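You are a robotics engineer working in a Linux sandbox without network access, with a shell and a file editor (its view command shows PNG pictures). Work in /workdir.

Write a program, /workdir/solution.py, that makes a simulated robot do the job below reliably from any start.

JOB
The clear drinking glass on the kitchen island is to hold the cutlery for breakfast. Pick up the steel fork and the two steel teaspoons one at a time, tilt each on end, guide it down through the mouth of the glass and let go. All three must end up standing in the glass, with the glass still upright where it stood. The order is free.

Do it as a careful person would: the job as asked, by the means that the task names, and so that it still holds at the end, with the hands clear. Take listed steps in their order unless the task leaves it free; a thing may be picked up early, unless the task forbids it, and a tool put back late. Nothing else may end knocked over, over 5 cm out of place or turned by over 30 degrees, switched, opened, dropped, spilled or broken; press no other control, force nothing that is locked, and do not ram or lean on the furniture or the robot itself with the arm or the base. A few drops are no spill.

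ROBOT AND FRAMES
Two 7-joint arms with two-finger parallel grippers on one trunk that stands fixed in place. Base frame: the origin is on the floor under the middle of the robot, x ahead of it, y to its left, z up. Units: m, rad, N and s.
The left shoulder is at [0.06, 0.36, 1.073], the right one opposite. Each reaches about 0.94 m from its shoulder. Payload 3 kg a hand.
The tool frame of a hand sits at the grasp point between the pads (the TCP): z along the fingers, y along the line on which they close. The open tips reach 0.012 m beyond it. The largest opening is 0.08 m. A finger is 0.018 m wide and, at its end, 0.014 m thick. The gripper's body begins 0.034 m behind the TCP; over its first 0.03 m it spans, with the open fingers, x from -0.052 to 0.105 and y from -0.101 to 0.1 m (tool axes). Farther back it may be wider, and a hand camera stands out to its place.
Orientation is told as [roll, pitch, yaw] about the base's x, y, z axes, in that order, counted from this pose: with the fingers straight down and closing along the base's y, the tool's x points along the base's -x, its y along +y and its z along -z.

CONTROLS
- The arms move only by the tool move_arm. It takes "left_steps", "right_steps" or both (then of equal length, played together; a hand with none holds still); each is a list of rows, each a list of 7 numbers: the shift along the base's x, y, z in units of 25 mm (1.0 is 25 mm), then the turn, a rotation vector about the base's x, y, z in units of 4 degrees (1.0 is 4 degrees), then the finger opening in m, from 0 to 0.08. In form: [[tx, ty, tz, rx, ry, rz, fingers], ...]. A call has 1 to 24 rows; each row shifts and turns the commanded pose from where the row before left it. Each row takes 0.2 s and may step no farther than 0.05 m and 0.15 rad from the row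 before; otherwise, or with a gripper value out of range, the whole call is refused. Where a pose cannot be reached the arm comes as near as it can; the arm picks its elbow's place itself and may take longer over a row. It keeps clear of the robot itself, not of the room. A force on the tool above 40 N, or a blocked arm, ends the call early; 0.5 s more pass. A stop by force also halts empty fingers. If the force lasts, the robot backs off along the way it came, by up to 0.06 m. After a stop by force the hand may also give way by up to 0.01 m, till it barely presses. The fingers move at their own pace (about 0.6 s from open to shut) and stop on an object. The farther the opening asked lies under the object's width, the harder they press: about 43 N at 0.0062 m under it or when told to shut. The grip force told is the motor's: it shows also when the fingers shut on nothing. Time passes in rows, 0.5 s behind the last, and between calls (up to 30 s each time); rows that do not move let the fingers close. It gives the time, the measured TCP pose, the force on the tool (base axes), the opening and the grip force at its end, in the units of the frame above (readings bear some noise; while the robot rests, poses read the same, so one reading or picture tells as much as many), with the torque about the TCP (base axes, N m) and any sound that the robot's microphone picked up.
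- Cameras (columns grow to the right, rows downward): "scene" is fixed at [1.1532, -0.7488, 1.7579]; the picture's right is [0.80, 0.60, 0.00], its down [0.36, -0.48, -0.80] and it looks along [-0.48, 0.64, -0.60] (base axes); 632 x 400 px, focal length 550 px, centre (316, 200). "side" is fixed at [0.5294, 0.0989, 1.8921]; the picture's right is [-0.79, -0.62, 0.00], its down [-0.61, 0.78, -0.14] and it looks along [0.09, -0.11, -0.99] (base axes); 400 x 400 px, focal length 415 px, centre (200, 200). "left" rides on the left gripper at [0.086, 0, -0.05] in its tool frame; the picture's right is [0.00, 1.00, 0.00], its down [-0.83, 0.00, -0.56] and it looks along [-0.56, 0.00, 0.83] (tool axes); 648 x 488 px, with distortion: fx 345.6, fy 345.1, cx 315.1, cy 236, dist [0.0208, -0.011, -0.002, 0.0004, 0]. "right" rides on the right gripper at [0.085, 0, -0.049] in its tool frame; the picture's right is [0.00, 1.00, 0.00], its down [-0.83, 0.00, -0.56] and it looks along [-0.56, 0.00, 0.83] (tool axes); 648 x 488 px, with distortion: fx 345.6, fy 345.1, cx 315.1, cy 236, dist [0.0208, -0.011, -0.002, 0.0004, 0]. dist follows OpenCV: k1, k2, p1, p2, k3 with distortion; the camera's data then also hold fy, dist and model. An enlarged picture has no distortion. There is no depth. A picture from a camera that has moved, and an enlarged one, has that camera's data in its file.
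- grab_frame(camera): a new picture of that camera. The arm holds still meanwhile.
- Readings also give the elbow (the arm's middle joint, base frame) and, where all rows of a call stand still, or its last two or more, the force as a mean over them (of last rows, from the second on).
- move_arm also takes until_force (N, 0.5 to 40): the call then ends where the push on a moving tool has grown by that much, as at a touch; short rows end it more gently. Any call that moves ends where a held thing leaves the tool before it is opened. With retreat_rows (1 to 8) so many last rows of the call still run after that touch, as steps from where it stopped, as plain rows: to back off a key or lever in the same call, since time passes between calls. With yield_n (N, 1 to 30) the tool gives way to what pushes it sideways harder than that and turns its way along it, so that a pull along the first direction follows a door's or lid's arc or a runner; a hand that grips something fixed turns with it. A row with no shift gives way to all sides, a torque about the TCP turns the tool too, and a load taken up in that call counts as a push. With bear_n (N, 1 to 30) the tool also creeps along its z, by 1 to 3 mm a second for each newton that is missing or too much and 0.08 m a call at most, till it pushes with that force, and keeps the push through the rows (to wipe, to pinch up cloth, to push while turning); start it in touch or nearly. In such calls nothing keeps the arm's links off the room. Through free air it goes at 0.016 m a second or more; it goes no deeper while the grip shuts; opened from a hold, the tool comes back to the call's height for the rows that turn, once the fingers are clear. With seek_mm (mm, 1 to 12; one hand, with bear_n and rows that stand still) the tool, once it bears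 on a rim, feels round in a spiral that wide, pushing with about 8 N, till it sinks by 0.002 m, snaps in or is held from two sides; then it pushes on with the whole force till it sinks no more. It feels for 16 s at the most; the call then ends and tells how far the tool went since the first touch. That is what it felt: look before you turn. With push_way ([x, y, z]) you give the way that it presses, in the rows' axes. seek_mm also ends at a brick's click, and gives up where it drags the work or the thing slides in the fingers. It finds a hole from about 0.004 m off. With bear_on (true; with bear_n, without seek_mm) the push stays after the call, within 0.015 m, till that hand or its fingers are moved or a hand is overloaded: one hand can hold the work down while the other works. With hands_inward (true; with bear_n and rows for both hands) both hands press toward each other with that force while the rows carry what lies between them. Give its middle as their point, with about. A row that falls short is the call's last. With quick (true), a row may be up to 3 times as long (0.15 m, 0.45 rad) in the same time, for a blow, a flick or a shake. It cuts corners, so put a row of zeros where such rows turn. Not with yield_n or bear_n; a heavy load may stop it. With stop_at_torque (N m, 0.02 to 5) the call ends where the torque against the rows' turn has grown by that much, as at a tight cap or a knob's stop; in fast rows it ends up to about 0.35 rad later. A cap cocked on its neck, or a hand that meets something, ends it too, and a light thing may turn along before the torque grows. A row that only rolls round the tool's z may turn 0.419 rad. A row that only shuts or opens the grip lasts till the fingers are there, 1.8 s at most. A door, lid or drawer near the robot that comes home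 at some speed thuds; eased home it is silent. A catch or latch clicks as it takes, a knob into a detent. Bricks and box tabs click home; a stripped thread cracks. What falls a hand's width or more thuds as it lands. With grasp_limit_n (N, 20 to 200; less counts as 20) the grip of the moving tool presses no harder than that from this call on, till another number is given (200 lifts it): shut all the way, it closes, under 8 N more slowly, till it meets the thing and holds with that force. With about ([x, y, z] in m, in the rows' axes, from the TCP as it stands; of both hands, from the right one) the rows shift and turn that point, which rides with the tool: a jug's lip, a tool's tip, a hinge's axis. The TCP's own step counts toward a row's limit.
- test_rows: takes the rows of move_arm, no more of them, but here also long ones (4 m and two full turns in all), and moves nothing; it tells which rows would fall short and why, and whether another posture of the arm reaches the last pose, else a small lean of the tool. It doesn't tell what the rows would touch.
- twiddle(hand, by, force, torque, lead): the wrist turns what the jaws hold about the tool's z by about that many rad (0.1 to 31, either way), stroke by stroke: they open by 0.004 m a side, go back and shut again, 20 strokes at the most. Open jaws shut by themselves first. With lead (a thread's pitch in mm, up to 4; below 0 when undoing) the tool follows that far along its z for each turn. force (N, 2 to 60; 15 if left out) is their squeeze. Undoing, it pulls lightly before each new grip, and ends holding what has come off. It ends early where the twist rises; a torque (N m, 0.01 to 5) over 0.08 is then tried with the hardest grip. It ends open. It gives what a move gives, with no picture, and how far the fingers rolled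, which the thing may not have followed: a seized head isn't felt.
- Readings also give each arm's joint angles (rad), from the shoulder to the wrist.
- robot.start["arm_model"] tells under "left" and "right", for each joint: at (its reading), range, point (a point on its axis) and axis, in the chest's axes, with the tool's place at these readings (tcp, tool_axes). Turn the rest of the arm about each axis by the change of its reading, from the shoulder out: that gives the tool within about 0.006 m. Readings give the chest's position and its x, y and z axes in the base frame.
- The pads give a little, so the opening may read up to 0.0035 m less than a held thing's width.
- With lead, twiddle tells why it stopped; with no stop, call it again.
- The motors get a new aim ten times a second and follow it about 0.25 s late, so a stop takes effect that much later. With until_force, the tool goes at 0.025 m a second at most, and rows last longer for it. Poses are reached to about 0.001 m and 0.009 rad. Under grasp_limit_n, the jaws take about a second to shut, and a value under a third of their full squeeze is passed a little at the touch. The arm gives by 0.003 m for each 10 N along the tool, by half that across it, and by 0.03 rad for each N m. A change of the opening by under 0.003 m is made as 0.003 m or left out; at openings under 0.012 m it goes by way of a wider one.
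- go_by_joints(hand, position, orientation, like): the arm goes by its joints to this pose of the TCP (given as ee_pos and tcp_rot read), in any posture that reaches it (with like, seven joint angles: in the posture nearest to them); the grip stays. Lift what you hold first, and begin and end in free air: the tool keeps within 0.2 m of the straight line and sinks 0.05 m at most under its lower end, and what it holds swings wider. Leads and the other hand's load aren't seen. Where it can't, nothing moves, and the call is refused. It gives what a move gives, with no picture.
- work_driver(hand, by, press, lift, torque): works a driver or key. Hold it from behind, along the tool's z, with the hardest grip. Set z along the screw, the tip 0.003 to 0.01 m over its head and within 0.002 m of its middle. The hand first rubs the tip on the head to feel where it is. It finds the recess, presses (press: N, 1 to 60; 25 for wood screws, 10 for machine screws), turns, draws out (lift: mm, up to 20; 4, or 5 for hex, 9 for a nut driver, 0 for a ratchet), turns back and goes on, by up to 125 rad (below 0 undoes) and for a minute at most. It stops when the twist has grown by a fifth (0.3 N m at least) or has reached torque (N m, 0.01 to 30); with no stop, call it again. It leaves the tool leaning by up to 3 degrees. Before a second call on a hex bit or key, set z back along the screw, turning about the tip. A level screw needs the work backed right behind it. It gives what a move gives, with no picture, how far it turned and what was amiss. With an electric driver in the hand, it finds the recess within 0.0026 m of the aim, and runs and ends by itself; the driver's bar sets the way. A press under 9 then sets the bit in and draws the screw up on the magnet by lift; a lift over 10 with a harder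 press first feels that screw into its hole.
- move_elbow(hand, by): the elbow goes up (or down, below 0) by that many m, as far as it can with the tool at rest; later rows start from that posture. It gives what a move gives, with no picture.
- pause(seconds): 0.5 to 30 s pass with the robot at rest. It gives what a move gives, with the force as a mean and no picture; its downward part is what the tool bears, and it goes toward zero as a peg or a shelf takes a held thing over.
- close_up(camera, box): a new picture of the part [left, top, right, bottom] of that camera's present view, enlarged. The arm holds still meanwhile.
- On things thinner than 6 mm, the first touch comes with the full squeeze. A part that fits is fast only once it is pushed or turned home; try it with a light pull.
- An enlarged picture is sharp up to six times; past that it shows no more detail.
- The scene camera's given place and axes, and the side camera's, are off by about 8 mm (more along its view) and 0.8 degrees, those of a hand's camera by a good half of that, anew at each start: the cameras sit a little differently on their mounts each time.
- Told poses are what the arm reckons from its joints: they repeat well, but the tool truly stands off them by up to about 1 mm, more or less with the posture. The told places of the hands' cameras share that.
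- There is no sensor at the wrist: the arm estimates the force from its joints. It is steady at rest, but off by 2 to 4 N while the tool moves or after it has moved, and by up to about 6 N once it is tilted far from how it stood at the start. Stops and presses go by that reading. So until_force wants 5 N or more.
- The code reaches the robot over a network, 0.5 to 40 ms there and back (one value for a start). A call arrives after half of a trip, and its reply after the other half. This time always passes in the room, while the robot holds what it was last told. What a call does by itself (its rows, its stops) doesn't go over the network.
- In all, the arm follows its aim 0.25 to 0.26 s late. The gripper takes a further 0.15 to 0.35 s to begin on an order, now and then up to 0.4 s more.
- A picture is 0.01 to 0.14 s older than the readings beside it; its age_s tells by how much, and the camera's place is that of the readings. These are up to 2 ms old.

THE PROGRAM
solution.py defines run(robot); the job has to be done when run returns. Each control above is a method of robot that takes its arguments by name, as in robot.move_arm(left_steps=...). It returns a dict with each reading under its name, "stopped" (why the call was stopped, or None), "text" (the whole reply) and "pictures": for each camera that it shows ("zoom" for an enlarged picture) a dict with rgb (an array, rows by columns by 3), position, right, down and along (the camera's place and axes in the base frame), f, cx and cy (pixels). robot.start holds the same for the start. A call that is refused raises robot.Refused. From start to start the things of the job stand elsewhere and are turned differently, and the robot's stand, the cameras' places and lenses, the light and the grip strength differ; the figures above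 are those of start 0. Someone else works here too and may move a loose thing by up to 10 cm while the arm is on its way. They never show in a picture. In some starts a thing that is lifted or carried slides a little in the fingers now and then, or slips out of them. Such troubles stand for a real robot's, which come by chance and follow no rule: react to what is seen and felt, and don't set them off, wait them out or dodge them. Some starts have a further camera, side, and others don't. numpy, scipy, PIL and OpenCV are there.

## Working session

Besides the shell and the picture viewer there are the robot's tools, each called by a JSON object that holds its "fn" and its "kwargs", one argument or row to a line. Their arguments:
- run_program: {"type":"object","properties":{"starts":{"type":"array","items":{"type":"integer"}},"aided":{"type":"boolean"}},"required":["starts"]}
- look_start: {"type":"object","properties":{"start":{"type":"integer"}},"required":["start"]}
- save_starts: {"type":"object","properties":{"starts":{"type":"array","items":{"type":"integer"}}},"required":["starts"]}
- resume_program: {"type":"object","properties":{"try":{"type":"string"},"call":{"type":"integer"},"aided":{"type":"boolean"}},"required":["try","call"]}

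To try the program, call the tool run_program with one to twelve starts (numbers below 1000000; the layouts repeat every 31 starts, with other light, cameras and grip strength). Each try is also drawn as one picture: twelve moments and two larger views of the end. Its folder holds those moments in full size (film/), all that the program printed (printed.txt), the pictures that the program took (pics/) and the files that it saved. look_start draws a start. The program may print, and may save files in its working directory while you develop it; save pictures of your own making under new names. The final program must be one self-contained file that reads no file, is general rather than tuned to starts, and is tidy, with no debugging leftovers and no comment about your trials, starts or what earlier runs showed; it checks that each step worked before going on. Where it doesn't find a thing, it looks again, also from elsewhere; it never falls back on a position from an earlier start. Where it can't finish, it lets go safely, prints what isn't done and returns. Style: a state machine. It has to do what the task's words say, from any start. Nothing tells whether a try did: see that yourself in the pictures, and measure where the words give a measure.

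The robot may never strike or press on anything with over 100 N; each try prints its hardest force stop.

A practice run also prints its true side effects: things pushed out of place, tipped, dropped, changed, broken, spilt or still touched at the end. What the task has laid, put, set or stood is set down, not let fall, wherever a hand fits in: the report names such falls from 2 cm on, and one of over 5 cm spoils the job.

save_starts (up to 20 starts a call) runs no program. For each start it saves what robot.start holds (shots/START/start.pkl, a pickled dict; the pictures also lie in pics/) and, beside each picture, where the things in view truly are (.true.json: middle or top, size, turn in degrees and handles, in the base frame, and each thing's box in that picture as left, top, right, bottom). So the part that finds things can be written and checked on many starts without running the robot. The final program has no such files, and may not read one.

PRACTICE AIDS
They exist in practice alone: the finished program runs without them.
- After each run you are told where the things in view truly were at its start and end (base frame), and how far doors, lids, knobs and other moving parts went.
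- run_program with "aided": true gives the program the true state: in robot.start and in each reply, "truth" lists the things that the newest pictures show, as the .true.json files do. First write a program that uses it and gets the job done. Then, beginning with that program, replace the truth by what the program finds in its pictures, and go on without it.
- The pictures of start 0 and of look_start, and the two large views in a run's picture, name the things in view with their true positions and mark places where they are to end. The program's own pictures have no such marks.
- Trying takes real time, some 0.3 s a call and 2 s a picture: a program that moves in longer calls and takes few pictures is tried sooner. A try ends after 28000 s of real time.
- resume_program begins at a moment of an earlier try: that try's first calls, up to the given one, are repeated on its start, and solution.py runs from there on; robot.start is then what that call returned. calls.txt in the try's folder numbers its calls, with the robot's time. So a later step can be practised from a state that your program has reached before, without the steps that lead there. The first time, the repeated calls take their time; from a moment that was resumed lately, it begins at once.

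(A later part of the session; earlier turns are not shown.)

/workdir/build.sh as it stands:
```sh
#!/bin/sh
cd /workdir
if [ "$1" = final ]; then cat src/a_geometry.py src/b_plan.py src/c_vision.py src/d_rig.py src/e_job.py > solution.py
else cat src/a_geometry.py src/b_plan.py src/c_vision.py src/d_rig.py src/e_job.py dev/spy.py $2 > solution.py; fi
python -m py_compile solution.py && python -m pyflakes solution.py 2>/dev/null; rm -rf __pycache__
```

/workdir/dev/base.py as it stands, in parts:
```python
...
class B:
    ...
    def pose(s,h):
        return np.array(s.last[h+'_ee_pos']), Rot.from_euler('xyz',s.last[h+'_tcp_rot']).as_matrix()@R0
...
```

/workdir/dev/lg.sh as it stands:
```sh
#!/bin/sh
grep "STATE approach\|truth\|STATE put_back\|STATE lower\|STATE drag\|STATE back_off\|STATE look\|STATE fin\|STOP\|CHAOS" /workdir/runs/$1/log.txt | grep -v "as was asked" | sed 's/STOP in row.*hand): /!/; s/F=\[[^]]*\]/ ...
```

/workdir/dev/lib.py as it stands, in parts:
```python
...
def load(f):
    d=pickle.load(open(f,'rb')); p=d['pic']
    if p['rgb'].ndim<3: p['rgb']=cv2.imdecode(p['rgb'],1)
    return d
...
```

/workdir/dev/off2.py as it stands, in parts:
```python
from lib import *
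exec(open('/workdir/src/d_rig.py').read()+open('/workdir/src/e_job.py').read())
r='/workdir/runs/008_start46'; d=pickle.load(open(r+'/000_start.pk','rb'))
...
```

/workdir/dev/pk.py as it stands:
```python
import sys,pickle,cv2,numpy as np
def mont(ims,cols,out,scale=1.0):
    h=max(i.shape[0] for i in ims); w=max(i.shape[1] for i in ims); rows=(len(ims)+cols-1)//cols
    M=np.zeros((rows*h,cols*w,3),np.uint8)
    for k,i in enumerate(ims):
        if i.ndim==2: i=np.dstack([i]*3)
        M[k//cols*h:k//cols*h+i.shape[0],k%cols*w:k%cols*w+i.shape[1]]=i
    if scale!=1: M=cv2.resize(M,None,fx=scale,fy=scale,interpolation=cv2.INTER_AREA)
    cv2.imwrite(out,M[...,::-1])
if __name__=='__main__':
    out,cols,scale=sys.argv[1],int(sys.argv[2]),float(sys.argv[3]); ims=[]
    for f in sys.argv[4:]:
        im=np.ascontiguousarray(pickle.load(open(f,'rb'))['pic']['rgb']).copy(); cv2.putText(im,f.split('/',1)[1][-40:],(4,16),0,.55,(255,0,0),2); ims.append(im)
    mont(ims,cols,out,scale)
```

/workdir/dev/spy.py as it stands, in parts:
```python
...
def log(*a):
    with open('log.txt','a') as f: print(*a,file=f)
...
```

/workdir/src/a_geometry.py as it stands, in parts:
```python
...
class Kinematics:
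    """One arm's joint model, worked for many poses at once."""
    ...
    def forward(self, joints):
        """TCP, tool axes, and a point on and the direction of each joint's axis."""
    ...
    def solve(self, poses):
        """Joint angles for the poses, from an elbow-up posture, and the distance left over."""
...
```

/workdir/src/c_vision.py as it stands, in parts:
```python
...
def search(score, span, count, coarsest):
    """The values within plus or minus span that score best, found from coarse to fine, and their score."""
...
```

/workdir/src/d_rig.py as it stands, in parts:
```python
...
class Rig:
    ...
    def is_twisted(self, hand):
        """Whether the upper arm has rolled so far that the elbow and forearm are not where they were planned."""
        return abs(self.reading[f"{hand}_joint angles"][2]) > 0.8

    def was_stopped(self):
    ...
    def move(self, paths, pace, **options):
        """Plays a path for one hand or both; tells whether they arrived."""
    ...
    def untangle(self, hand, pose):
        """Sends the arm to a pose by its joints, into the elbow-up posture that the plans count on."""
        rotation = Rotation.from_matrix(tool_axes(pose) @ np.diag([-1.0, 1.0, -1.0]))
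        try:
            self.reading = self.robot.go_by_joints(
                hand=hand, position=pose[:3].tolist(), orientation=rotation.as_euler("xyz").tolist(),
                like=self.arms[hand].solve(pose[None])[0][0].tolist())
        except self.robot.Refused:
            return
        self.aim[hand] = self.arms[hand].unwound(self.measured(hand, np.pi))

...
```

{"fn": "run_program", "kwargs": {
  "starts": [24,25,26,27,28,30,32,33,34,35,36,37],
  "aided": true
}}

```text
start 24: the program ran to its end; ended at 350 s after 224 calls; force stops 0; side effects: none; picture: runs/018_start24/film.png
truly, at the start (base frame, m): fork middle [0.744, 0.181, 0.921], turned 40.0 degrees; tumbler middle [0.943, -0.142, 0.956], turned 44.0 degrees; teaspoon middle [0.733, -0.194, 0.917], turned -159.0 degrees; teaspoon middle [0.615, -0.118, 0.917], turned -88.0 degrees
truly, at the end (base frame, m): fork middle [0.965, -0.135, 1.005], turned -164.0 degrees; tumbler middle [0.943, -0.142, 0.956], turned 44.0 degrees; teaspoon middle [0.968, -0.133, 0.985], turned -140.0 degrees; teaspoon middle [0.972, -0.138, 0.987], turned -144.0 degrees
truly, parts that move: island middle top drawer slides from 0 (shut) to 360 (open) mm: 0 at the start, 0 to 0 on the way, 0 at the end; island middle second drawer slides from 0 (shut) to 360 (open) mm: 0 at the start, 0 to 0 on the way, 0 at the end; island right drawer slides from 0 (shut) to 360 (open) mm: 0 at the start, 0 to 0 on the way, 0 at the end; island left drawer slides from 0 (shut) to 360 (open) mm: 0 at the start, 0 to 0 on the way, 0 at the end
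Done: the fork and both teaspoons stand in the glass.

start 25: the program ran to its end; ended at 194 s after 123 calls; force stops 0; side effects: none; picture: runs/018_start25/film.png
truly, at the start (base frame, m): fork middle [0.743, 0.149, 0.921], turned -168.0 degrees; tumbler middle [0.85, 0.036, 0.956], turned 136.0 degrees; teaspoon middle [0.687, -0.166, 0.917], turned 5.0 degrees; teaspoon middle [0.653, -0.041, 0.917], turned -76.0 degrees
truly, at the end (base frame, m): fork middle [0.868, 0.048, 1.006], turned -148.0 degrees; tumbler middle [0.85, 0.036, 0.956], turned 136.0 degrees; teaspoon middle [0.876, 0.044, 0.984], turned 152.0 degrees; teaspoon middle [0.868, 0.05, 0.982], turned -91.0 degrees
truly, parts that move: island middle top drawer slides from 0 (shut) to 360 (open) mm: 0 at the start, 0 to 0 on the way, 0 at the end; island right drawer slides from 0 (shut) to 360 (open) mm: 0 at the start, 0 to 0 on the way, 0 at the end; island middle second drawer slides from 0 (shut) to 360 (open) mm: 0 at the start, 0 to 0 on the way, 0 at the end; island left drawer slides from 0 (shut) to 360 (open) mm: 0 at the start, 0 to 0 on the way, 0 at the end
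Done: the fork and both teaspoons stand in the glass.

start 26: the program ran to its end; ended at 195 s after 122 calls; force stops 0; side effects: none; picture: runs/018_start26/film.png
truly, at the start (base frame, m): fork middle [0.715, 0.13, 0.921], turned -74.0 degrees; tumbler middle [0.85, 0.1, 0.956], turned 25.0 degrees; teaspoon middle [0.735, -0.325, 0.917], turned -6.0 degrees; teaspoon middle [0.581, -0.286, 0.917], turned -145.0 degrees
truly, at the end (base frame, m): fork middle [0.875, 0.109, 1.003], turned -161.0 degrees; tumbler middle [0.85, 0.1, 0.956], turned 25.0 degrees; teaspoon middle [0.88, 0.108, 0.987], turned -117.0 degrees; teaspoon middle [0.875, 0.109, 0.985], turned -111.0 degrees
truly, parts that move: kitchen scale tare button slides from 0 (shut) to 2 (open) mm: -0 at the start, -0 to -0 on the way, -0 at the end; island middle top drawer slides from 0 (shut) to 360 (open) mm: 0 at the start, 0 to 0 on the way, 0 at the end; island right drawer slides from 0 (shut) to 360 (open) mm: 0 at the start, 0 to 0 on the way, 0 at the end; island left drawer slides from 0 (shut) to 360 (open) mm: 0 at the start, 0 to 0 on the way, 0 at the end; island middle second drawer slides from 0 (shut) to 360 (open) mm: 0 at the start, 0 to 0 on the way, 0 at the end
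Done: the fork and both teaspoons stand in the glass.

start 27: the program ran to its end; ended at 204 s after 120 calls; force stops 0; side effects: none; picture: runs/018_start27/film.png
truly, at the start (base frame, m): fork middle [0.782, 0.047, 0.921], turned -1.0 degrees; tumbler middle [0.899, -0.242, 0.956], turned -96.0 degrees; teaspoon middle [0.735, -0.341, 0.917], turned 4.0 degrees; teaspoon middle [0.631, -0.191, 0.917], turned -83.0 degrees
truly, at the end (base frame, m): fork middle [0.926, -0.241, 1.003], turned -180.0 degrees; tumbler middle [0.899, -0.242, 0.956], turned -96.0 degrees; teaspoon middle [0.929, -0.244, 0.987], turned -133.0 degrees; teaspoon middle [0.925, -0.241, 0.985], turned -130.0 degrees
truly, parts that move: island right drawer slides from 0 (shut) to 360 (open) mm: 0 at the start, 0 to 0 on the way, 0 at the end; island middle top drawer slides from 0 (shut) to 360 (open) mm: 0 at the start, 0 to 0 on the way, 0 at the end; island middle second drawer slides from 0 (shut) to 360 (open) mm: 0 at the start, 0 to 0 on the way, 0 at the end
Done: the fork and both teaspoons stand in the glass.

start 28: the program ran to its end; ended at 285 s after 188 calls; force stops 0; side effects: none; picture: runs/018_start28/film.png
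truly, at the start (base frame, m): fork middle [0.596, 0.234, 0.921], turned -137.0 degrees; tumbler middle [0.861, -0.056, 0.956], turned 156.0 degrees; teaspoon middle [0.668, -0.208, 0.917], turned 76.0 degrees; teaspoon middle [0.568, -0.108, 0.917], turned 114.0 degrees
truly, at the end (base frame, m): fork middle [0.888, -0.056, 1.003], turned 178.0 degrees; tumbler middle [0.861, -0.056, 0.956], turned 156.0 degrees; teaspoon middle [0.888, -0.063, 0.984], turned -144.0 degrees; teaspoon middle [0.887, -0.051, 0.984], turned -121.0 degrees
truly, parts that move: island middle top drawer slides from 0 (shut) to 360 (open) mm: 0 at the start, 0 to 0 on the way, 0 at the end; island right drawer slides from 0 (shut) to 360 (open) mm: 0 at the start, 0 to 0 on the way, 0 at the end; island middle second drawer slides from 0 (shut) to 360 (open) mm: 0 at the start, 0 to 0 on the way, 0 at the end; island left drawer slides from 0 (shut) to 360 (open) mm: 0 at the start, 0 to 0 on the way, 0 at the end
Done: the fork and both teaspoons stand in the glass.

start 30: the program ran to its end; ended at 188 s after 118 calls; force stops 0; side effects: none; picture: runs/018_start30/film.png
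truly, at the start (base frame, m): fork middle [0.745, 0.243, 0.921], turned 13.0 degrees; tumbler middle [0.866, 0.154, 0.956], turned 175.0 degrees; teaspoon middle [0.724, -0.034, 0.917], turned -118.0 degrees; teaspoon middle [0.612, -0.15, 0.917], turned -90.0 degrees
truly, at the end (base frame, m): fork middle [0.891, 0.139, 1.002], turned 151.0 degrees; tumbler middle [0.866, 0.154, 0.956], turned 175.0 degrees; teaspoon middle [0.894, 0.14, 0.988], turned -158.0 degrees; teaspoon middle [0.892, 0.145, 0.985], turned -152.0 degrees
truly, parts that move: island middle top drawer slides from 0 (shut) to 360 (open) mm: 0 at the start, 0 to 0 on the way, 0 at the end; kitchen scale tare button slides from 0 (shut) to 2 (open) mm: -0 at the start, -0 to -0 on the way, -0 at the end; island middle second drawer slides from 0 (shut) to 360 (open) mm: 0 at the start, 0 to 0 on the way, 0 at the end; island right drawer slides from 0 (shut) to 360 (open) mm: 0 at the start, 0 to 0 on the way, 0 at the end; island left drawer slides from 0 (shut) to 360 (open) mm: 0 at the start, 0 to 0 on the way, 0 at the end
Done: the fork and both teaspoons stand in the glass.

start 32: the program ran to its end; ended at 210 s after 134 calls; force stops 0; side effects: none; picture: runs/018_start32/film.png
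truly, at the start (base frame, m): fork middle [0.66, 0.225, 0.921], turned 68.0 degrees; tumbler middle [0.9, -0.035, 0.956], turned -106.0 degrees; teaspoon middle [0.698, -0.055, 0.917], turned -161.0 degrees; teaspoon middle [0.628, -0.216, 0.917], turned 14.0 degrees
truly, at the end (base frame, m): fork middle [0.923, -0.025, 1.004], turned -157.0 degrees; tumbler middle [0.9, -0.035, 0.956], turned -106.0 degrees; teaspoon middle [0.927, -0.027, 0.986], turned -147.0 degrees; teaspoon middle [0.924, -0.019, 0.987], turned -126.0 degrees
truly, parts that move: island middle top drawer slides from 0 (shut) to 360 (open) mm: 0 at the start, 0 to 0 on the way, 0 at the end; island middle second drawer slides from 0 (shut) to 360 (open) mm: 0 at the start, 0 to 0 on the way, 0 at the end; island right drawer slides from 0 (shut) to 360 (open) mm: 0 at the start, 0 to 0 on the way, 0 at the end; island left drawer slides from 0 (shut) to 360 (open) mm: 0 at the start, 0 to 0 on the way, 0 at the end
Done: the fork and both teaspoons stand in the glass.

start 33: the program ran to its end; ended at 171 s after 104 calls; force stops 0; side effects: none; picture: runs/018_start33/film.png
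truly, at the start (base frame, m): fork middle [0.725, 0.055, 0.921], turned 24.0 degrees; tumbler middle [0.877, -0.115, 0.956], turned 105.0 degrees; teaspoon middle [0.812, -0.299, 0.917], turned 70.0 degrees; teaspoon middle [0.707, -0.103, 0.917], turned -17.0 degrees
truly, at the end (base frame, m): fork middle [0.898, -0.104, 1.005], turned -155.0 degrees; tumbler middle [0.877, -0.115, 0.956], turned 105.0 degrees; teaspoon middle [0.903, -0.1, 0.987], turned -176.0 degrees; teaspoon middle [0.9, -0.104, 0.986], turned 175.0 degrees
truly, parts that move: island middle top drawer slides from 0 (shut) to 360 (open) mm: 0 at the start, 0 to 0 on the way, 0 at the end; island right drawer slides from 0 (shut) to 360 (open) mm: 0 at the start, 0 to 0 on the way, 0 at the end; island middle second drawer slides from 0 (shut) to 360 (open) mm: 0 at the start, 0 to 0 on the way, 0 at the end
Done: the fork and both teaspoons stand in the glass.

start 34: the program ran to its end; ended at 160 s after 101 calls; force stops 0; side effects: none; picture: runs/018_start34/film.png
truly, at the start (base frame, m): fork middle [0.776, 0.209, 0.921], turned 25.0 degrees; tumbler middle [0.869, 0.038, 0.956], turned -176.0 degrees; teaspoon middle [0.687, -0.004, 0.917], turned -82.0 degrees; teaspoon middle [0.639, -0.145, 0.917], turned -161.0 degrees
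truly, at the end (base frame, m): fork middle [0.887, 0.017, 1.002], turned 132.0 degrees; tumbler middle [0.869, 0.038, 0.956], turned -176.0 degrees; teaspoon middle [0.892, 0.022, 0.984], turned -166.0 degrees; teaspoon middle [0.884, 0.014, 0.985], turned 171.0 degrees
truly, parts that move: island middle top drawer slides from 0 (shut) to 360 (open) mm: 0 at the start, 0 to 0 on the way, 0 at the end; island middle second drawer slides from 0 (shut) to 360 (open) mm: 0 at the start, 0 to 0 on the way, 0 at the end; island right drawer slides from 0 (shut) to 360 (open) mm: 0 at the start, 0 to 0 on the way, 0 at the end; island left drawer slides from 0 (shut) to 360 (open) mm: 0 at the start, 0 to 0 on the way, 0 at the end
Done: the fork and both teaspoons stand in the glass.

start 35: the program ran to its end; ended at 245 s after 147 calls; force stops 0; side effects: none; picture: runs/018_start35/film.png
truly, at the start (base frame, m): fork middle [0.75, 0.185, 0.921], turned -41.0 degrees; tumbler middle [0.837, -0.146, 0.956], turned 136.0 degrees; teaspoon middle [0.697, -0.251, 0.917], turned 14.0 degrees; teaspoon middle [0.647, -0.119, 0.917], turned -52.0 degrees
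truly, at the end (base frame, m): fork middle [0.861, -0.143, 1.005], turned -171.0 degrees; tumbler middle [0.837, -0.146, 0.956], turned 136.0 degrees; teaspoon middle [0.865, -0.138, 0.987], turned -161.0 degrees; teaspoon middle [0.865, -0.145, 0.986], turned -172.0 degrees
truly, parts that move: island middle top drawer slides from 0 (shut) to 360 (open) mm: 0 at the start, 0 to 0 on the way, 0 at the end; island right drawer slides from 0 (shut) to 360 (open) mm: 0 at the start, 0 to 0 on the way, 0 at the end; island middle second drawer slides from 0 (shut) to 360 (open) mm: 0 at the start, 0 to 0 on the way, 0 at the end; kitchen scale tare button slides from 0 (shut) to 2 (open) mm: -0 at the start, -0 to -0 on the way, -0 at the end; island left drawer slides from 0 (shut) to 360 (open) mm: 0 at the start, 0 to 0 on the way, 0 at the end
Done: the fork and both teaspoons stand in the glass.

start 36: the program ran to its end; ended at 156 s after 99 calls; force stops 0; side effects: none; picture: runs/018_start36/film.png
truly, at the start (base frame, m): fork middle [0.688, 0.137, 0.921], turned -40.0 degrees; tumbler middle [0.85, -0.088, 0.956], turned 134.0 degrees; teaspoon middle [0.699, -0.232, 0.917], turned 116.0 degrees; teaspoon middle [0.584, -0.172, 0.917], turned 119.0 degrees
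truly, at the end (base frame, m): fork middle [0.876, -0.086, 1.003], turned -175.0 degrees; tumbler middle [0.85, -0.088, 0.956], turned 134.0 degrees; teaspoon middle [0.876, -0.081, 0.984], turned -117.0 degrees; teaspoon middle [0.878, -0.092, 0.984], turned -140.0 degrees
truly, parts that move: island middle top drawer slides from 0 (shut) to 360 (open) mm: 0 at the start, 0 to 0 on the way, 0 at the end; island right drawer slides from 0 (shut) to 360 (open) mm: 0 at the start, 0 to 0 on the way, 0 at the end; island middle second drawer slides from 0 (shut) to 360 (open) mm: 0 at the start, 0 to 0 on the way, 0 at the end
Done: the fork and both teaspoons stand in the glass.

start 37: the program ran to its end; ended at 472 s after 280 calls; force stops 0; side effects: none; picture: runs/018_start37/film.png
truly, at the start (base frame, m): fork middle [0.67, -0.013, 0.921], turned 177.0 degrees; tumbler middle [0.87, 0.088, 0.956], turned -38.0 degrees; teaspoon middle [0.721, -0.198, 0.917], turned -153.0 degrees; teaspoon middle [0.571, -0.215, 0.917], turned -54.0 degrees
truly, at the end (base frame, m): fork middle [0.893, 0.078, 1.005], turned 156.0 degrees; tumbler middle [0.87, 0.088, 0.956], turned -38.0 degrees; teaspoon middle [0.894, 0.074, 0.986], turned 168.0 degrees; teaspoon middle [0.9, 0.083, 0.987], turned 180.0 degrees
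truly, parts that move: kitchen scale tare button slides from 0 (shut) to 2 (open) mm: -0 at the start, -0 to -0 on the way, -0 at the end; island middle top drawer slides from 0 (shut) to 360 (open) mm: 0 at the start, 0 to 0 on the way, 0 at the end; island right drawer slides from 0 (shut) to 360 (open) mm: 0 at the start, 0 to 0 on the way, 0 at the end; island middle second drawer slides from 0 (shut) to 360 (open) mm: 0 at the start, 0 to 0 on the way, 0 at the end
Done: the fork and both teaspoons stand in the glass.
```

```bash
cd /workdir; grep -c go_b runs/018*/log.txt | tr '\n' ' ' | sed 's/runs.018_start//g; s/.log.txt//g'; echo; grep -h -B2 "go_b" runs/018*/log.txt | sed 's/F=\[[^]]*\]//; s/  */ /g' | cut -c1-150 | grep -v truth | head -12; for s in 24 37; do echo == $s; dev/lg.sh 018_start$s 110 | grep -v "^ *('" ; done
cd dev; cat > t_elb.py <<'E'
from lib import *
import re
D=[]
for r in glob.glob(f'/workdir/runs/{sys.argv[1]}_start*'):
    s=pickle.load(open(r+'/000_start.pk','rb')); st=None
    arms={h[0]:Kinematics(s['arm_model'][h],np.array(s['chest position']),np.array(s['chest axes'])) for h in ('left','right')}
    for l in open(r+'/log.txt'):
        if l.startswith('STATE'): st=l.split()[1]
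        m=re.search(r' ([lr]) move.*J=\[([^]]*)\] ik=\[([^]]*)\]',l)
        if m and st in('grasp','lower','lay_over'):
            J=np.array([eval('['+m[2]+']'),[float(x) for x in m[3].split()]]); _,_,p,a=arms[m[1]].forward(J)
            h=p[:,5]-.07*a[:,5]; D.append((st=='lower',np.linalg.norm(p[0,3]-p[1,3])*1e3,np.linalg.norm(h[0]-h[1])*1e3,abs(J[0,2])))
D=np.array(D)
for k in (0,1): print(k,np.round(np.percentile(D[D[:,0]==k,1:],[50,90,99,100],axis=0),2).T)
E
python t_elb.py 018
```

```text
24:0 25:0 26:0 27:0 28:3 30:0 32:2 33:0 34:0 35:1 36:0 37:0 
 [79] t=138.0 r move n=18 [ 0.5723 -0.2038 1.0417] h=56 l=34 r=-0 gap=28.1 J=[1.599, -0.641, -1.388, 2.471, -0.49, 0.405, -3.595] ik=[ 1.61 -0.67 -1.4
 [80] t=140.1 r move n=4 [ 0.5738 -0.2052 1.1668] h=56 l=34 r=-0 gap=28.1 J=[1.545, -0.834, -1.14, 2.283, -0.592, 0.785, -3.437] ik=[ 1.46 -0.72 -1.1 
 [81] t=141.0 r go_b n=0 [ 0.5746 -0.2058 1.1652] h=56 l=34 r=-0 gap=28.1 J=[1.47, -0.73, -1.107, 2.297, -0.44, 0.73, -3.541] ik=[ 1.47 -0.72 -1.1 2.3
--
 [110] t=186.4 r move n=18 [ 0.5434 -0.2181 1.04 ] h=56 l=34 r=-0 gap=28.1 J=[1.531, -0.866, -1.361, 2.529, -0.846, 0.531, -3.36] ik=[ 1.46 -0.7 -1.3 
 [111] t=187.8 r move n=4 [ 0.5436 -0.2185 1.166 ] h=56 l=34 r=-0 gap=28.1 J=[1.473, -0.946, -1.073, 2.365, -0.679, 0.845, -3.372] ik=[ 1.33 -0.77 -0.
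 [112] t=188.8 r go_b n=0 [ 0.5468 -0.2203 1.1656] h=56 l=34 r=-0 gap=28.1 J=[1.342, -0.775, -1.009, 2.381, -0.431, 0.747, -3.548] ik=[ 1.34 -0.78 -1.
--
 [129] t=211.0 r move n=16 [ 0.8201 -0.1158 1.1128] h=176 l=-16 r=0 gap=1.7 J=[0.873, 0.986, -1.143, 0.949, 0.826, 1.328, 0.113] ik=[ 0.35 0.71 -0.02 
 [130] t=212.5 r move n=5 [ 0.7927 -0.1252 1.2276] h=176 l=-16 r=0 gap=1.7 J=[0.757, 0.887, -1.121, 0.696, 0.752, 1.564, 0.178] ik=[ 0.35 0.69 -0.01 0
 [131] t=215.2 r go_b n=0 [ 0.7921 -0.1277 1.2256] h=176 l=-16 r=0 gap=1.7 J=[0.346, 0.668, -0.019, 0.768, -0.098, 1.447, 0.401] ik=[ 0.34 0.67 -0.01 
--
== 24
look_into_glass 
approach sp [ 0.614 -0.12 ] -88 P0 right s=-24 f=0 l=34 r=0 c=0.01 o=28 
back_off 
approach sp [ 0.647 -0.192] -85 P0 right s=-24 f=0 l=34 r=0 c=0.01 o=28 
lower 
approach sp [ 0.73 -0.196] -159 P0 right s=0 f=0 l=20 r=0 c=0.39 o=24 -> [ 0.719 -0.195] -80
approach sp [ 0.719 -0.195] -80 P0 right s=-24 f=0 l=34 r=0 c=0.01 o=28 
 [85] t=135.5 r move n=22 [ 0.781 -0.134 1.048] h=-127 l=1 r=-0 gap=0.0 J=[0.141, 0.785, 0.295, 0.976, -0.22, 
put_back 
back_off 
approach sp [ 0.776 -0.115] -114 P0 right s=10 f=0 l=0 r=0 c=0.75 o=24 -> [ 0.719 -0.155] -80
approach sp [ 0.719 -0.155] -80 P0 right s=-24 f=0 l=34 r=0 c=0.02 o=28 
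 [124] t=192.4 r move n=22 [ 0.732 -0.127 0.987] h=-92 l=25 r=-0 gap=0.0 J=[0.264, 0.759, 0.272, 1.173, -0.565
put_back 
back_off 
approach sp [ 0.721 -0.14 ] -76 P0 right s=-24 f=0 l=34 r=0 c=0.02 o=28 
lower 
approach fork [0.741 0.179] 40 P0 right s=-25 f=0 l=34 r=0 c=0.14 o=28 
lower 
look_into_glass 
finish 
== 37
look_into_glass 
approach sp [ 0.573 -0.217] -54 P0 left s=-24 f=0 l=34 r=0 c=0.34 o=28 
 [24] t=38.1 l move n=18 [ 0.61 -0.138 0.997] h=-12 l=23 r=-0 gap=0.0 J=[0.368, 0.565, 0.473, 1.625, -0.67, 0.
put_back 
back_off 
approach sp [ 0.722 -0.2 ] -152 P0 right s=0 f=0 l=20 r=0 c=0.78 o=24 -> [ 0.755 -0.118] -20
 [45] t=80.0 r move n=3 [ 0.716 -0.200 0.954] h=-153 l=20 r=0 gap=0.0 J=[0.176, 0.747, 0.124, 1.222, -0.148, 1
back_off 
approach sp [ 0.73 -0.199] -154 P0 right s=0 f=0 l=20 r=0 c=0.82 o=24 -> [ 0.755 -0.118] -20
approach sp [ 0.596 -0.152] -22 P0 left s=-24 f=0 l=34 r=0 c=0.06 o=28 
 [85] t=148.3 l move n=3 [ 0.570 -0.143 0.955] h=-24 l=34 r=-0 gap=0.0 J=[0.649, 0.48, 0.112, 1.876, -0.836, 0
back_off 
approach sp [ 0.593 -0.153] -24 P0 left s=-24 f=0 l=34 r=0 c=0.05 o=28 
lower 
approach sp [ 0.756 -0.123] -23 P0 left s=-24 f=0 l=34 r=0 c=0.04 o=28 
 [141] t=246.2 l move n=16 [ 0.743 -0.079 0.989] h=6 l=25 r=0 gap=0.0 J=[0.553, 0.78, 0.096, 1.218, -0.475, 0.
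put_back 
back_off 
approach sp [ 0.748 -0.101] 12 P0 left s=-24 f=0 l=34 r=0 c=0.05 o=28 
 [163] t=286.6 l move n=3 [ 0.722 -0.106 0.956] h=10 l=34 r=-0 gap=0.0 J=[0.644, 0.789, 0.037, 1.312, -0.702, 
back_off 
approach sp [ 0.742 -0.1 ] 9 P0 left s=-24 f=0 l=34 r=0 c=0.05 o=28 
lower 
approach fork [ 0.671 -0.016] 176 P0 left s=-10 f=180 l=20 r=0 c=0.44 o=24 -> [0.640 0.004] -100
approach fork [0.641 0.005] -100 P0 left s=-25 f=0 l=34 r=0 c=0.03 o=28 
 [238] t=411.7 l move n=3 [0.645 0.030 0.955] h=-100 l=34 r=-0 gap=0.0 J=[0.522, 0.466, -0.14, 1.787, 0.836, 0
back_off 
approach fork [0.64 0.006] -100 P0 left s=-25 f=0 l=34 r=0 c=0.03 o=28 
lower 
finish 
0 [[33.4  63.28 92.82 96.81]
 [11.47 28.99 77.5  79.77]
 [ 0.23  0.48  1.83  1.84]]
1 [[12.83 37.83 54.28 54.94]
 [12.3  28.21 61.88 69.47]
 [ 0.15  0.46  0.65  0.74]]
```

```bash
cd /workdir && python - <<'E'
def sub(f,a,b):
    s=open(f).read(); assert s.count(a)==1,(f,a,s.count(a)); open(f,'w').write(s.replace(a,b))
d='src/d_rig.py'
sub(d,'''        return abs(self.reading[f"{hand}_joint angles"][2]) > 0.8
''','''        return abs(self.reading[f"{hand}_joint angles"][2] - self.planned_joints(hand, self.aim[hand])[2]) > 0.8

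    def planned_joints(self, hand, pose):
        return self.arms[hand].solve(pose[None])[0][0]
''')
sub(d,'like=self.arms[hand].solve(pose[None])[0][0].tolist())','like=self.planned_joints(hand, pose).tolist())')
E
grep -n "gap=1\.[0-9]" runs/018*/log.txt | sed 's/F=\[[^]]*\]//; s/J=.*ik=\[[^]]*\]//; s/  */ /g' | cut -c1-170; f=runs/018_start28/log.txt; n=$(grep -n "gap=1.7" $f | head -1 | cut -d: -f1); sed -n "$((n-6)),$((n+22))p" $f | sed 's/F=\[[^]]*\]//; s/J=.*ik=\[[^]]*\]//; s/  */ /g' | cut -c1-150
```

```text
runs/018_start28/log.txt:118: [127] t=203.4 r move n=17 [ 0.6248 -0.1906 1.1006] h=-10 l=21 r=0 gap=1.7 | teas in tool [11 3 22] pitch 111 
runs/018_start28/log.txt:119: [128] t=207.1 r move n=16 [ 0.7258 -0.152 1.1197] h=-100 l=1 r=0 gap=1.7 | teas in tool [11 3 22] pitch 94 
runs/018_start28/log.txt:120: [129] t=211.0 r move n=16 [ 0.8201 -0.1158 1.1128] h=176 l=-16 r=0 gap=1.7 | teas in tool [11 3 22] pitch 80 
runs/018_start28/log.txt:121: [130] t=212.5 r move n=5 [ 0.7927 -0.1252 1.2276] h=176 l=-16 r=0 gap=1.7 | teas in tool [11 3 23] pitch 80 
runs/018_start28/log.txt:122: [131] t=215.2 r go_b n=0 [ 0.7921 -0.1277 1.2256] h=176 l=-16 r=0 gap=1.7 | teas in tool [11 3 22] pitch 80 
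runs/018_start28/log.txt:123: [133] t=216.8 r move n=5 [ 0.8187 -0.1174 1.1141] h=176 l=-16 r=0 gap=1.7 | teas in tool [11 3 23] pitch 80 
runs/018_start28/log.txt:125: [136] t=220.6 r move n=11 [ 0.8449 -0.0697 1.1096] h=-159 l=-41 r=-0 gap=1.7 | teas in tool [11 3 23] pitch 58 
runs/018_start28/log.txt:127: [139] t=222.2 r move n=2 [ 0.8451 -0.072 1.1092] h=-159 l=-51 r=-0 gap=1.7 | teas in tool [11 3 23] pitch 49 
runs/018_start28/log.txt:129: [141] t=225.6 r move n=7 [ 0.8724 -0.0623 1.0518] h=-159 l=-33 r=0 gap=1.7 | teas in tool [10 3 23] pitch 65 
runs/018_start37/log.txt:182: [188] t=333.8 l move n=13 [0.7981 0.0664 1.1114] h=136 l=-16 r=0 gap=1.9 | teas in tool [13 3 24] pitch 80 
runs/018_start37/log.txt:184: [191] t=337.6 l move n=11 [0.8468 0.0832 1.1109] h=161 l=-42 r=-0 gap=1.9 | teas in tool [13 3 23] pitch 57 
runs/018_start37/log.txt:186: [194] t=339.1 l move n=2 [0.8464 0.0842 1.1088] h=161 l=-54 r=0 gap=1.9 | teas in tool [14 4 23] pitch 46 
runs/018_start37/log.txt:188: [196] t=342.5 l move n=7 [0.8741 0.0751 1.0508] h=161 l=-36 r=-0 gap=1.9 | teas in tool [14 3 23] pitch 62 
 [121] t=197.4 r move n=1 [ 0.5507 -0.2187 0.9255] h=55 l=34 r=0 gap=5.8 | teas in tool [13 0 19] pitch 47 
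 [122] t=198.5 r move n=3 [ 0.551 -0.2191 0.9555] h=55 l=34 r=0 gap=5.8 | teas in tool [13 -1 19] pitch 47 
STATE carry 
 [123] test: right hand would fall short: row 24 (row 24: joint 1 at its end (1 is at the shoulder); short by 0.005 m and 0.052 rad; another posture o
 [124] test: right hand would fall short: row 24 (row 24: joint 1 at its end (1 is at the shoulder); short by 0.005 m and 0.052 rad; another posture o
 [125] test: right hand would fall short: row 24 (row 24: joint 1 at its end (1 is at the shoulder); short by 0.008 m and 0.017 rad; another posture o
 [127] t=203.4 r move n=17 [ 0.6248 -0.1906 1.1006] h=-10 l=21 r=0 gap=1.7 | teas in tool [11 3 22] pitch 111 
 [128] t=207.1 r move n=16 [ 0.7258 -0.152 1.1197] h=-100 l=1 r=0 gap=1.7 | teas in tool [11 3 22] pitch 94 
 [129] t=211.0 r move n=16 [ 0.8201 -0.1158 1.1128] h=176 l=-16 r=0 gap=1.7 | teas in tool [11 3 22] pitch 80 
 [130] t=212.5 r move n=5 [ 0.7927 -0.1252 1.2276] h=176 l=-16 r=0 gap=1.7 | teas in tool [11 3 23] pitch 80 
 [131] t=215.2 r go_b n=0 [ 0.7921 -0.1277 1.2256] h=176 l=-16 r=0 gap=1.7 | teas in tool [11 3 22] pitch 80 
 [133] t=216.8 r move n=5 [ 0.8187 -0.1174 1.1141] h=176 l=-16 r=0 gap=1.7 | teas in tool [11 3 23] pitch 80 
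STATE tilt_on_end 
 [136] t=220.6 r move n=11 [ 0.8449 -0.0697 1.1096] h=-159 l=-41 r=-0 gap=1.7 | teas in tool [11 3 23] pitch 58 
STATE tilt_on_end 
 [139] t=222.2 r move n=2 [ 0.8451 -0.072 1.1092] h=-159 l=-51 r=-0 gap=1.7 | teas in tool [11 3 23] pitch 49 
STATE lower 
 [141] t=225.6 r move n=7 [ 0.8724 -0.0623 1.0518] h=-159 l=-33 r=0 gap=1.7 | teas in tool [10 3 23] pitch 65 
 truth ('teaspoon', (0.875, -0.048, 0.978), -160.0, 55)
 [142] t=226.7 r move n=1 [ 0.8725 -0.0623 1.0517] h=-159 l=-33 r=0 gap=19.7 
 truth ('teaspoon', (0.874, -0.058, 0.977), -168.0, 54)
 truth ('teaspoon', (0.876, -0.048, 0.98), -161.0, 58)
 [143] t=228.3 r move n=5 [ 0.8458 -0.0722 1.109 ] h=-159 l=-51 r=-0 gap=19.7 
STATE confirm 
 [145] t=229.9 r move n=4 [ 0.7827 -0.0165 1.1032] h=-159 l=-28 r=0 gap=19.7 
STATE survey 
 [148] t=233.1 r move n=10 [ 0.5703 -0.19 1.3405] h=-180 l=-4 r=-0 gap=19.7 
 [150] t=235.5 l move n=9 [0.5691 0.1893 1.3396] h=-179 l=-4 r=0 gap=20.0 
STATE choose 
```

```bash
cd /workdir && (cat dev/chaos.py; echo "JOINTS=True") > dev/x.py; ./build.sh dev dev/x.py; du -sh runs; df -h /workdir | tail -1
```

```text
3.0G	runs
/dev/vda        252G  4.5G   77G   6% /
```

{"fn": "run_program", "kwargs": {
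  "starts": [44,47,48,49,51,52,54,55,56,57,60,61],
  "aided": true
}}

```text
start 44: the program ran to its end; ended at 929 s after 551 calls; force stops 0; side effects: none; picture: runs/019_start44/film.png
truly, at the start (base frame, m): fork middle [0.698, 0.156, 0.921], turned 22.0 degrees; tumbler middle [0.928, 0.11, 0.956], turned -124.0 degrees; teaspoon middle [0.826, -0.205, 0.917], turned 116.0 degrees; teaspoon middle [0.606, -0.152, 0.917], turned 84.0 degrees
truly, at the end (base frame, m): fork middle [0.953, 0.1, 1.003], turned 159.0 degrees; tumbler middle [0.928, 0.11, 0.956], turned -124.0 degrees; teaspoon middle [0.956, 0.106, 0.984], turned 123.0 degrees; teaspoon middle [0.951, 0.096, 0.984], turned 101.0 degrees
truly, parts that move: island middle top drawer slides from 0 (shut) to 360 (open) mm: 0 at the start, 0 to 0 on the way, 0 at the end; kitchen scale tare button slides from 0 (shut) to 2 (open) mm: -0 at the start, -0 to -0 on the way, -0 at the end; island right drawer slides from 0 (shut) to 360 (open) mm: 0 at the start, 0 to 0 on the way, 0 at the end; island middle second drawer slides from 0 (shut) to 360 (open) mm: 0 at the start, 0 to 0 on the way, 0 at the end; island left drawer slides from 0 (shut) to 360 (open) mm: 0 at the start, 0 to 0 on the way, 0 at the end
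Done: the fork and both teaspoons stand in the glass.

start 47: the program ran to its end; ended at 680 s after 399 calls; force stops 0; side effects: none; picture: runs/019_start47/film.png
truly, at the start (base frame, m): fork middle [0.669, 0.157, 0.921], turned -6.0 degrees; tumbler middle [0.758, 0.043, 0.956], turned -68.0 degrees; teaspoon middle [0.733, -0.149, 0.917], turned 21.0 degrees; teaspoon middle [0.623, -0.272, 0.917], turned 98.0 degrees
truly, at the end (base frame, m): fork middle [0.779, 0.066, 1.001], turned -133.0 degrees; tumbler middle [0.758, 0.043, 0.956], turned -68.0 degrees; teaspoon middle [0.783, 0.058, 0.987], turned 168.0 degrees; teaspoon middle [0.783, 0.063, 0.989], turned 175.0 degrees
truly, parts that move: island middle top drawer slides from 0 (shut) to 360 (open) mm: 0 at the start, 0 to 0 on the way, 0 at the end; island right drawer slides from 0 (shut) to 360 (open) mm: 0 at the start, 0 to 0 on the way, 0 at the end; island middle second drawer slides from 0 (shut) to 360 (open) mm: 0 at the start, 0 to 0 on the way, 0 at the end; island left drawer slides from 0 (shut) to 360 (open) mm: 0 at the start, 0 to 0 on the way, 0 at the end; kitchen scale tare button slides from 0 (shut) to 2 (open) mm: -0 at the start, -0 to -0 on the way, -0 at the end
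Done: the fork and both teaspoons stand in the glass.

start 48: the program ran to its end; ended at 501 s after 294 calls; force stops 0; side effects: none; picture: runs/019_start48/film.png
truly, at the start (base frame, m): fork middle [0.666, 0.037, 0.921], turned 88.0 degrees; tumbler middle [0.827, -0.171, 0.956], turned -148.0 degrees; teaspoon middle [0.703, -0.146, 0.917], turned 61.0 degrees; teaspoon middle [0.585, -0.067, 0.917], turned -84.0 degrees
truly, at the end (base frame, m): fork middle [0.845, -0.153, 1.005], turned -127.0 degrees; tumbler middle [0.827, -0.171, 0.956], turned -148.0 degrees; teaspoon middle [0.838, -0.154, 0.981], turned -167.0 degrees; teaspoon middle [0.849, -0.158, 0.983], turned 159.0 degrees
truly, parts that move: island right drawer slides from 0 (shut) to 360 (open) mm: 0 at the start, 0 to 0 on the way, 0 at the end; island middle top drawer slides from 0 (shut) to 360 (open) mm: 0 at the start, 0 to 0 on the way, 0 at the end; island middle second drawer slides from 0 (shut) to 360 (open) mm: 0 at the start, 0 to 0 on the way, 0 at the end
Done: the fork and both teaspoons stand in the glass.

start 49: the program ran to its end; ended at 431 s after 251 calls; force stops 0; side effects: none; picture: runs/019_start49/film.png
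truly, at the start (base frame, m): fork middle [0.662, 0.108, 0.921], turned -16.0 degrees; tumbler middle [0.903, -0.057, 0.956], turned 28.0 degrees; teaspoon middle [0.772, -0.219, 0.917], turned -56.0 degrees; teaspoon middle [0.633, -0.192, 0.917], turned -62.0 degrees
truly, at the end (base frame, m): fork middle [0.93, -0.046, 1.002], turned -158.0 degrees; tumbler middle [0.903, -0.057, 0.956], turned 28.0 degrees; teaspoon middle [0.918, -0.043, 0.979], turned -176.0 degrees; teaspoon middle [0.913, -0.048, 0.977], turned -125.0 degrees
truly, parts that move: island middle top drawer slides from 0 (shut) to 360 (open) mm: 0 at the start, 0 to 0 on the way, 0 at the end; island right drawer slides from 0 (shut) to 360 (open) mm: 0 at the start, 0 to 0 on the way, 0 at the end; island middle second drawer slides from 0 (shut) to 360 (open) mm: 0 at the start, 0 to 0 on the way, 0 at the end; island left drawer slides from 0 (shut) to 360 (open) mm: 0 at the start, 0 to 0 on the way, 0 at the end
Done: the fork and both teaspoons stand in the glass.

start 51: the program ran to its end; ended at 499 s after 294 calls; force stops 0; side effects: none; picture: runs/019_start51/film.png
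truly, at the start (base frame, m): fork middle [0.749, 0.066, 0.921], turned -71.0 degrees; tumbler middle [0.621, -0.01, 0.956], turned -63.0 degrees; teaspoon middle [0.809, -0.206, 0.917], turned -134.0 degrees; teaspoon middle [0.691, -0.321, 0.917], turned 71.0 degrees
truly, at the end (base frame, m): fork middle [0.632, 0.016, 1.002], turned -115.0 degrees; tumbler middle [0.621, -0.01, 0.956], turned -63.0 degrees; teaspoon middle [0.639, 0.01, 0.984], turned 176.0 degrees; teaspoon middle [0.631, 0.016, 0.985], turned -161.0 degrees
truly, parts that move: island middle top drawer slides from 0 (shut) to 360 (open) mm: 0 at the start, 0 to 0 on the way, 0 at the end; island right drawer slides from 0 (shut) to 360 (open) mm: 0 at the start, 0 to 0 on the way, 0 at the end; island middle second drawer slides from 0 (shut) to 360 (open) mm: 0 at the start, 0 to 0 on the way, 0 at the end; island left drawer slides from 0 (shut) to 360 (open) mm: 0 at the start, 0 to 0 on the way, 0 at the end
Done: the fork and both teaspoons stand in the glass.

start 52: the program ran to its end; ended at 776 s after 434 calls; force stops 1, the hardest at 40 N; side effects: none; picture: runs/019_start52/film.png
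truly, at the start (base frame, m): fork middle [0.805, 0.149, 0.921], turned -132.0 degrees; tumbler middle [0.852, -0.126, 0.956], turned 174.0 degrees; teaspoon middle [0.762, -0.139, 0.917], turned -87.0 degrees; teaspoon middle [0.64, -0.287, 0.917], turned 27.0 degrees
truly, at the end (base frame, m): fork middle [0.878, -0.129, 1.004], turned 174.0 degrees; tumbler middle [0.852, -0.126, 0.956], turned 174.0 degrees; teaspoon middle [0.878, -0.136, 0.984], turned -152.0 degrees; teaspoon middle [0.879, -0.124, 0.984], turned -128.0 degrees
truly, parts that move: island middle top drawer slides from 0 (shut) to 360 (open) mm: 0 at the start, 0 to 0 on the way, 0 at the end; island right drawer slides from 0 (shut) to 360 (open) mm: 0 at the start, 0 to 0 on the way, 0 at the end; island middle second drawer slides from 0 (shut) to 360 (open) mm: 0 at the start, 0 to 0 on the way, 0 at the end; kitchen scale tare button slides from 0 (shut) to 2 (open) mm: -0 at the start, -0 to -0 on the way, -0 at the end; island left drawer slides from 0 (shut) to 360 (open) mm: 0 at the start, 0 to 0 on the way, 0 at the end
Done: the fork and both teaspoons stand in the glass.

start 54: the program ran to its end; ended at 799 s after 469 calls; force stops 0; side effects: none; picture: runs/019_start54/film.png
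truly, at the start (base frame, m): fork middle [0.787, 0.161, 0.921], turned -120.0 degrees; tumbler middle [0.949, -0.112, 0.956], turned 68.0 degrees; teaspoon middle [0.819, -0.164, 0.917], turned -100.0 degrees; teaspoon middle [0.765, -0.317, 0.917], turned 162.0 degrees
truly, at the end (base frame, m): fork middle [0.824, -0.092, 0.912], turned 140.0 degrees; tumbler middle [0.949, -0.112, 0.956], turned 69.0 degrees; teaspoon middle [0.964, -0.113, 0.979], turned -167.0 degrees; teaspoon middle [0.964, -0.107, 0.977], turned -162.0 degrees
truly, parts that move: island middle top drawer slides from 0 (shut) to 360 (open) mm: 0 at the start, 0 to 0 on the way, 0 at the end; island right drawer slides from 0 (shut) to 360 (open) mm: 0 at the start, 0 to 0 on the way, 0 at the end; island middle second drawer slides from 0 (shut) to 360 (open) mm: 0 at the start, 0 to 0 on the way, 0 at the end; island left drawer slides from 0 (shut) to 360 (open) mm: 0 at the start, 0 to 0 on the way, 0 at the end; kitchen scale tare button slides from 0 (shut) to 2 (open) mm: -0 at the start, -0 to -0 on the way, -0 at the end
Not done: a fork still lies on the worktop.

start 55: the program ran to its end; ended at 810 s after 438 calls; force stops 0; side effects: none; picture: runs/019_start55/film.png
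truly, at the start (base frame, m): fork middle [0.744, 0.181, 0.921], turned 40.0 degrees; tumbler middle [0.943, -0.142, 0.956], turned 44.0 degrees; teaspoon middle [0.733, -0.194, 0.917], turned -159.0 degrees; teaspoon middle [0.615, -0.118, 0.917], turned -88.0 degrees
truly, at the end (base frame, m): fork middle [0.969, -0.145, 1.004], turned 175.0 degrees; tumbler middle [0.943, -0.142, 0.956], turned 44.0 degrees; teaspoon middle [0.969, -0.152, 0.984], turned -153.0 degrees; teaspoon middle [0.97, -0.141, 0.984], turned -129.0 degrees
truly, parts that move: island middle top drawer slides from 0 (shut) to 360 (open) mm: 0 at the start, 0 to 0 on the way, 0 at the end; island middle second drawer slides from 0 (shut) to 360 (open) mm: 0 at the start, 0 to 0 on the way, 0 at the end; island right drawer slides from 0 (shut) to 360 (open) mm: 0 at the start, 0 to 0 on the way, 0 at the end; island left drawer slides from 0 (shut) to 360 (open) mm: 0 at the start, 0 to 0 on the way, 0 at the end
Done: the fork and both teaspoons stand in the glass.

start 56: the program ran to its end; ended at 727 s after 419 calls; force stops 0; side effects: none; picture: runs/019_start56/film.png
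truly, at the start (base frame, m): fork middle [0.743, 0.149, 0.921], turned -168.0 degrees; tumbler middle [0.85, 0.036, 0.956], turned 136.0 degrees; teaspoon middle [0.687, -0.166, 0.917], turned 5.0 degrees; teaspoon middle [0.653, -0.041, 0.917], turned -76.0 degrees
truly, at the end (base frame, m): fork middle [0.878, 0.024, 1.001], turned 155.0 degrees; tumbler middle [0.85, 0.036, 0.956], turned 136.0 degrees; teaspoon middle [0.865, 0.024, 0.98], turned 170.0 degrees; teaspoon middle [0.864, 0.045, 0.98], turned -171.0 degrees
truly, parts that move: island middle top drawer slides from 0 (shut) to 360 (open) mm: 0 at the start, 0 to 0 on the way, 0 at the end; island middle second drawer slides from 0 (shut) to 360 (open) mm: 0 at the start, 0 to 0 on the way, 0 at the end; island right drawer slides from 0 (shut) to 360 (open) mm: 0 at the start, 0 to 0 on the way, 0 at the end; island left drawer slides from 0 (shut) to 360 (open) mm: 0 at the start, 0 to 0 on the way, 0 at the end; kitchen scale tare button slides from 0 (shut) to 2 (open) mm: -0 at the start, -0 to -0 on the way, -0 at the end
Done: the fork and both teaspoons stand in the glass.

start 57: the program ran to its end; ended at 504 s after 298 calls; force stops 0; side effects: none; picture: runs/019_start57/film.png
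truly, at the start (base frame, m): fork middle [0.715, 0.13, 0.921], turned -74.0 degrees; tumbler middle [0.85, 0.1, 0.956], turned 25.0 degrees; teaspoon middle [0.735, -0.325, 0.917], turned -6.0 degrees; teaspoon middle [0.581, -0.286, 0.917], turned -145.0 degrees
truly, at the end (base frame, m): fork middle [0.868, 0.121, 1.003], turned -131.0 degrees; tumbler middle [0.85, 0.1, 0.956], turned 25.0 degrees; teaspoon middle [0.871, 0.118, 0.985], turned 175.0 degrees; teaspoon middle [0.871, 0.118, 0.985], turned -91.0 degrees
truly, parts that move: kitchen scale tare button slides from 0 (shut) to 2 (open) mm: -0 at the start, -0 to -0 on the way, -0 at the end; island middle top drawer slides from 0 (shut) to 360 (open) mm: 0 at the start, 0 to 0 on the way, 0 at the end; island right drawer slides from 0 (shut) to 360 (open) mm: 0 at the start, 0 to 0 on the way, 0 at the end; island middle second drawer slides from 0 (shut) to 360 (open) mm: 0 at the start, 0 to 0 on the way, 0 at the end; island left drawer slides from 0 (shut) to 360 (open) mm: 0 at the start, 0 to 0 on the way, 0 at the end
Done: the fork and both teaspoons stand in the glass.

start 60: the program ran to its end; ended at 752 s after 451 calls; force stops 0; side effects: none; picture: runs/019_start60/film.png
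truly, at the start (base frame, m): fork middle [0.754, 0.108, 0.921], turned 164.0 degrees; tumbler middle [0.941, -0.212, 0.956], turned -83.0 degrees; teaspoon middle [0.703, -0.119, 0.917], turned -38.0 degrees; teaspoon middle [0.674, -0.247, 0.917], turned 166.0 degrees
truly, at the end (base frame, m): fork middle [0.963, -0.204, 1.005], turned -162.0 degrees; tumbler middle [0.941, -0.212, 0.956], turned -83.0 degrees; teaspoon middle [0.969, -0.211, 0.986], turned -177.0 degrees; teaspoon middle [0.969, -0.202, 0.987], turned -163.0 degrees
truly, parts that move: island right drawer slides from 0 (shut) to 360 (open) mm: 0 at the start, 0 to 0 on the way, 0 at the end; island middle top drawer slides from 0 (shut) to 360 (open) mm: 0 at the start, 0 to 0 on the way, 0 at the end; island middle second drawer slides from 0 (shut) to 360 (open) mm: 0 at the start, 0 to 0 on the way, 0 at the end
Done: the fork and both teaspoons stand in the glass.

start 61: the program ran to its end; ended at 739 s after 444 calls; force stops 0; side effects: none; picture: runs/019_start61/film.png
truly, at the start (base frame, m): fork middle [0.745, 0.243, 0.921], turned 13.0 degrees; tumbler middle [0.866, 0.154, 0.956], turned 175.0 degrees; teaspoon middle [0.724, -0.034, 0.917], turned -118.0 degrees; teaspoon middle [0.612, -0.15, 0.917], turned -90.0 degrees
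truly, at the end (base frame, m): fork middle [0.894, 0.156, 1.007], turned 168.0 degrees; tumbler middle [0.866, 0.154, 0.956], turned 175.0 degrees; teaspoon middle [0.892, 0.137, 0.99], turned 169.0 degrees; teaspoon middle [0.887, 0.152, 0.981], turned -147.0 degrees
truly, parts that move: island middle top drawer slides from 0 (shut) to 360 (open) mm: 0 at the start, 0 to 0 on the way, 0 at the end; kitchen scale tare button slides from 0 (shut) to 2 (open) mm: -0 at the start, -0 to -0 on the way, -0 at the end; island right drawer slides from 0 (shut) to 360 (open) mm: 0 at the start, 0 to 0 on the way, 0 at the end; island middle second drawer slides from 0 (shut) to 360 (open) mm: 0 at the start, 0 to 0 on the way, 0 at the end; island left drawer slides from 0 (shut) to 360 (open) mm: 0 at the start, 0 to 0 on the way, 0 at the end
Done: the fork and both teaspoons stand in the glass.
```

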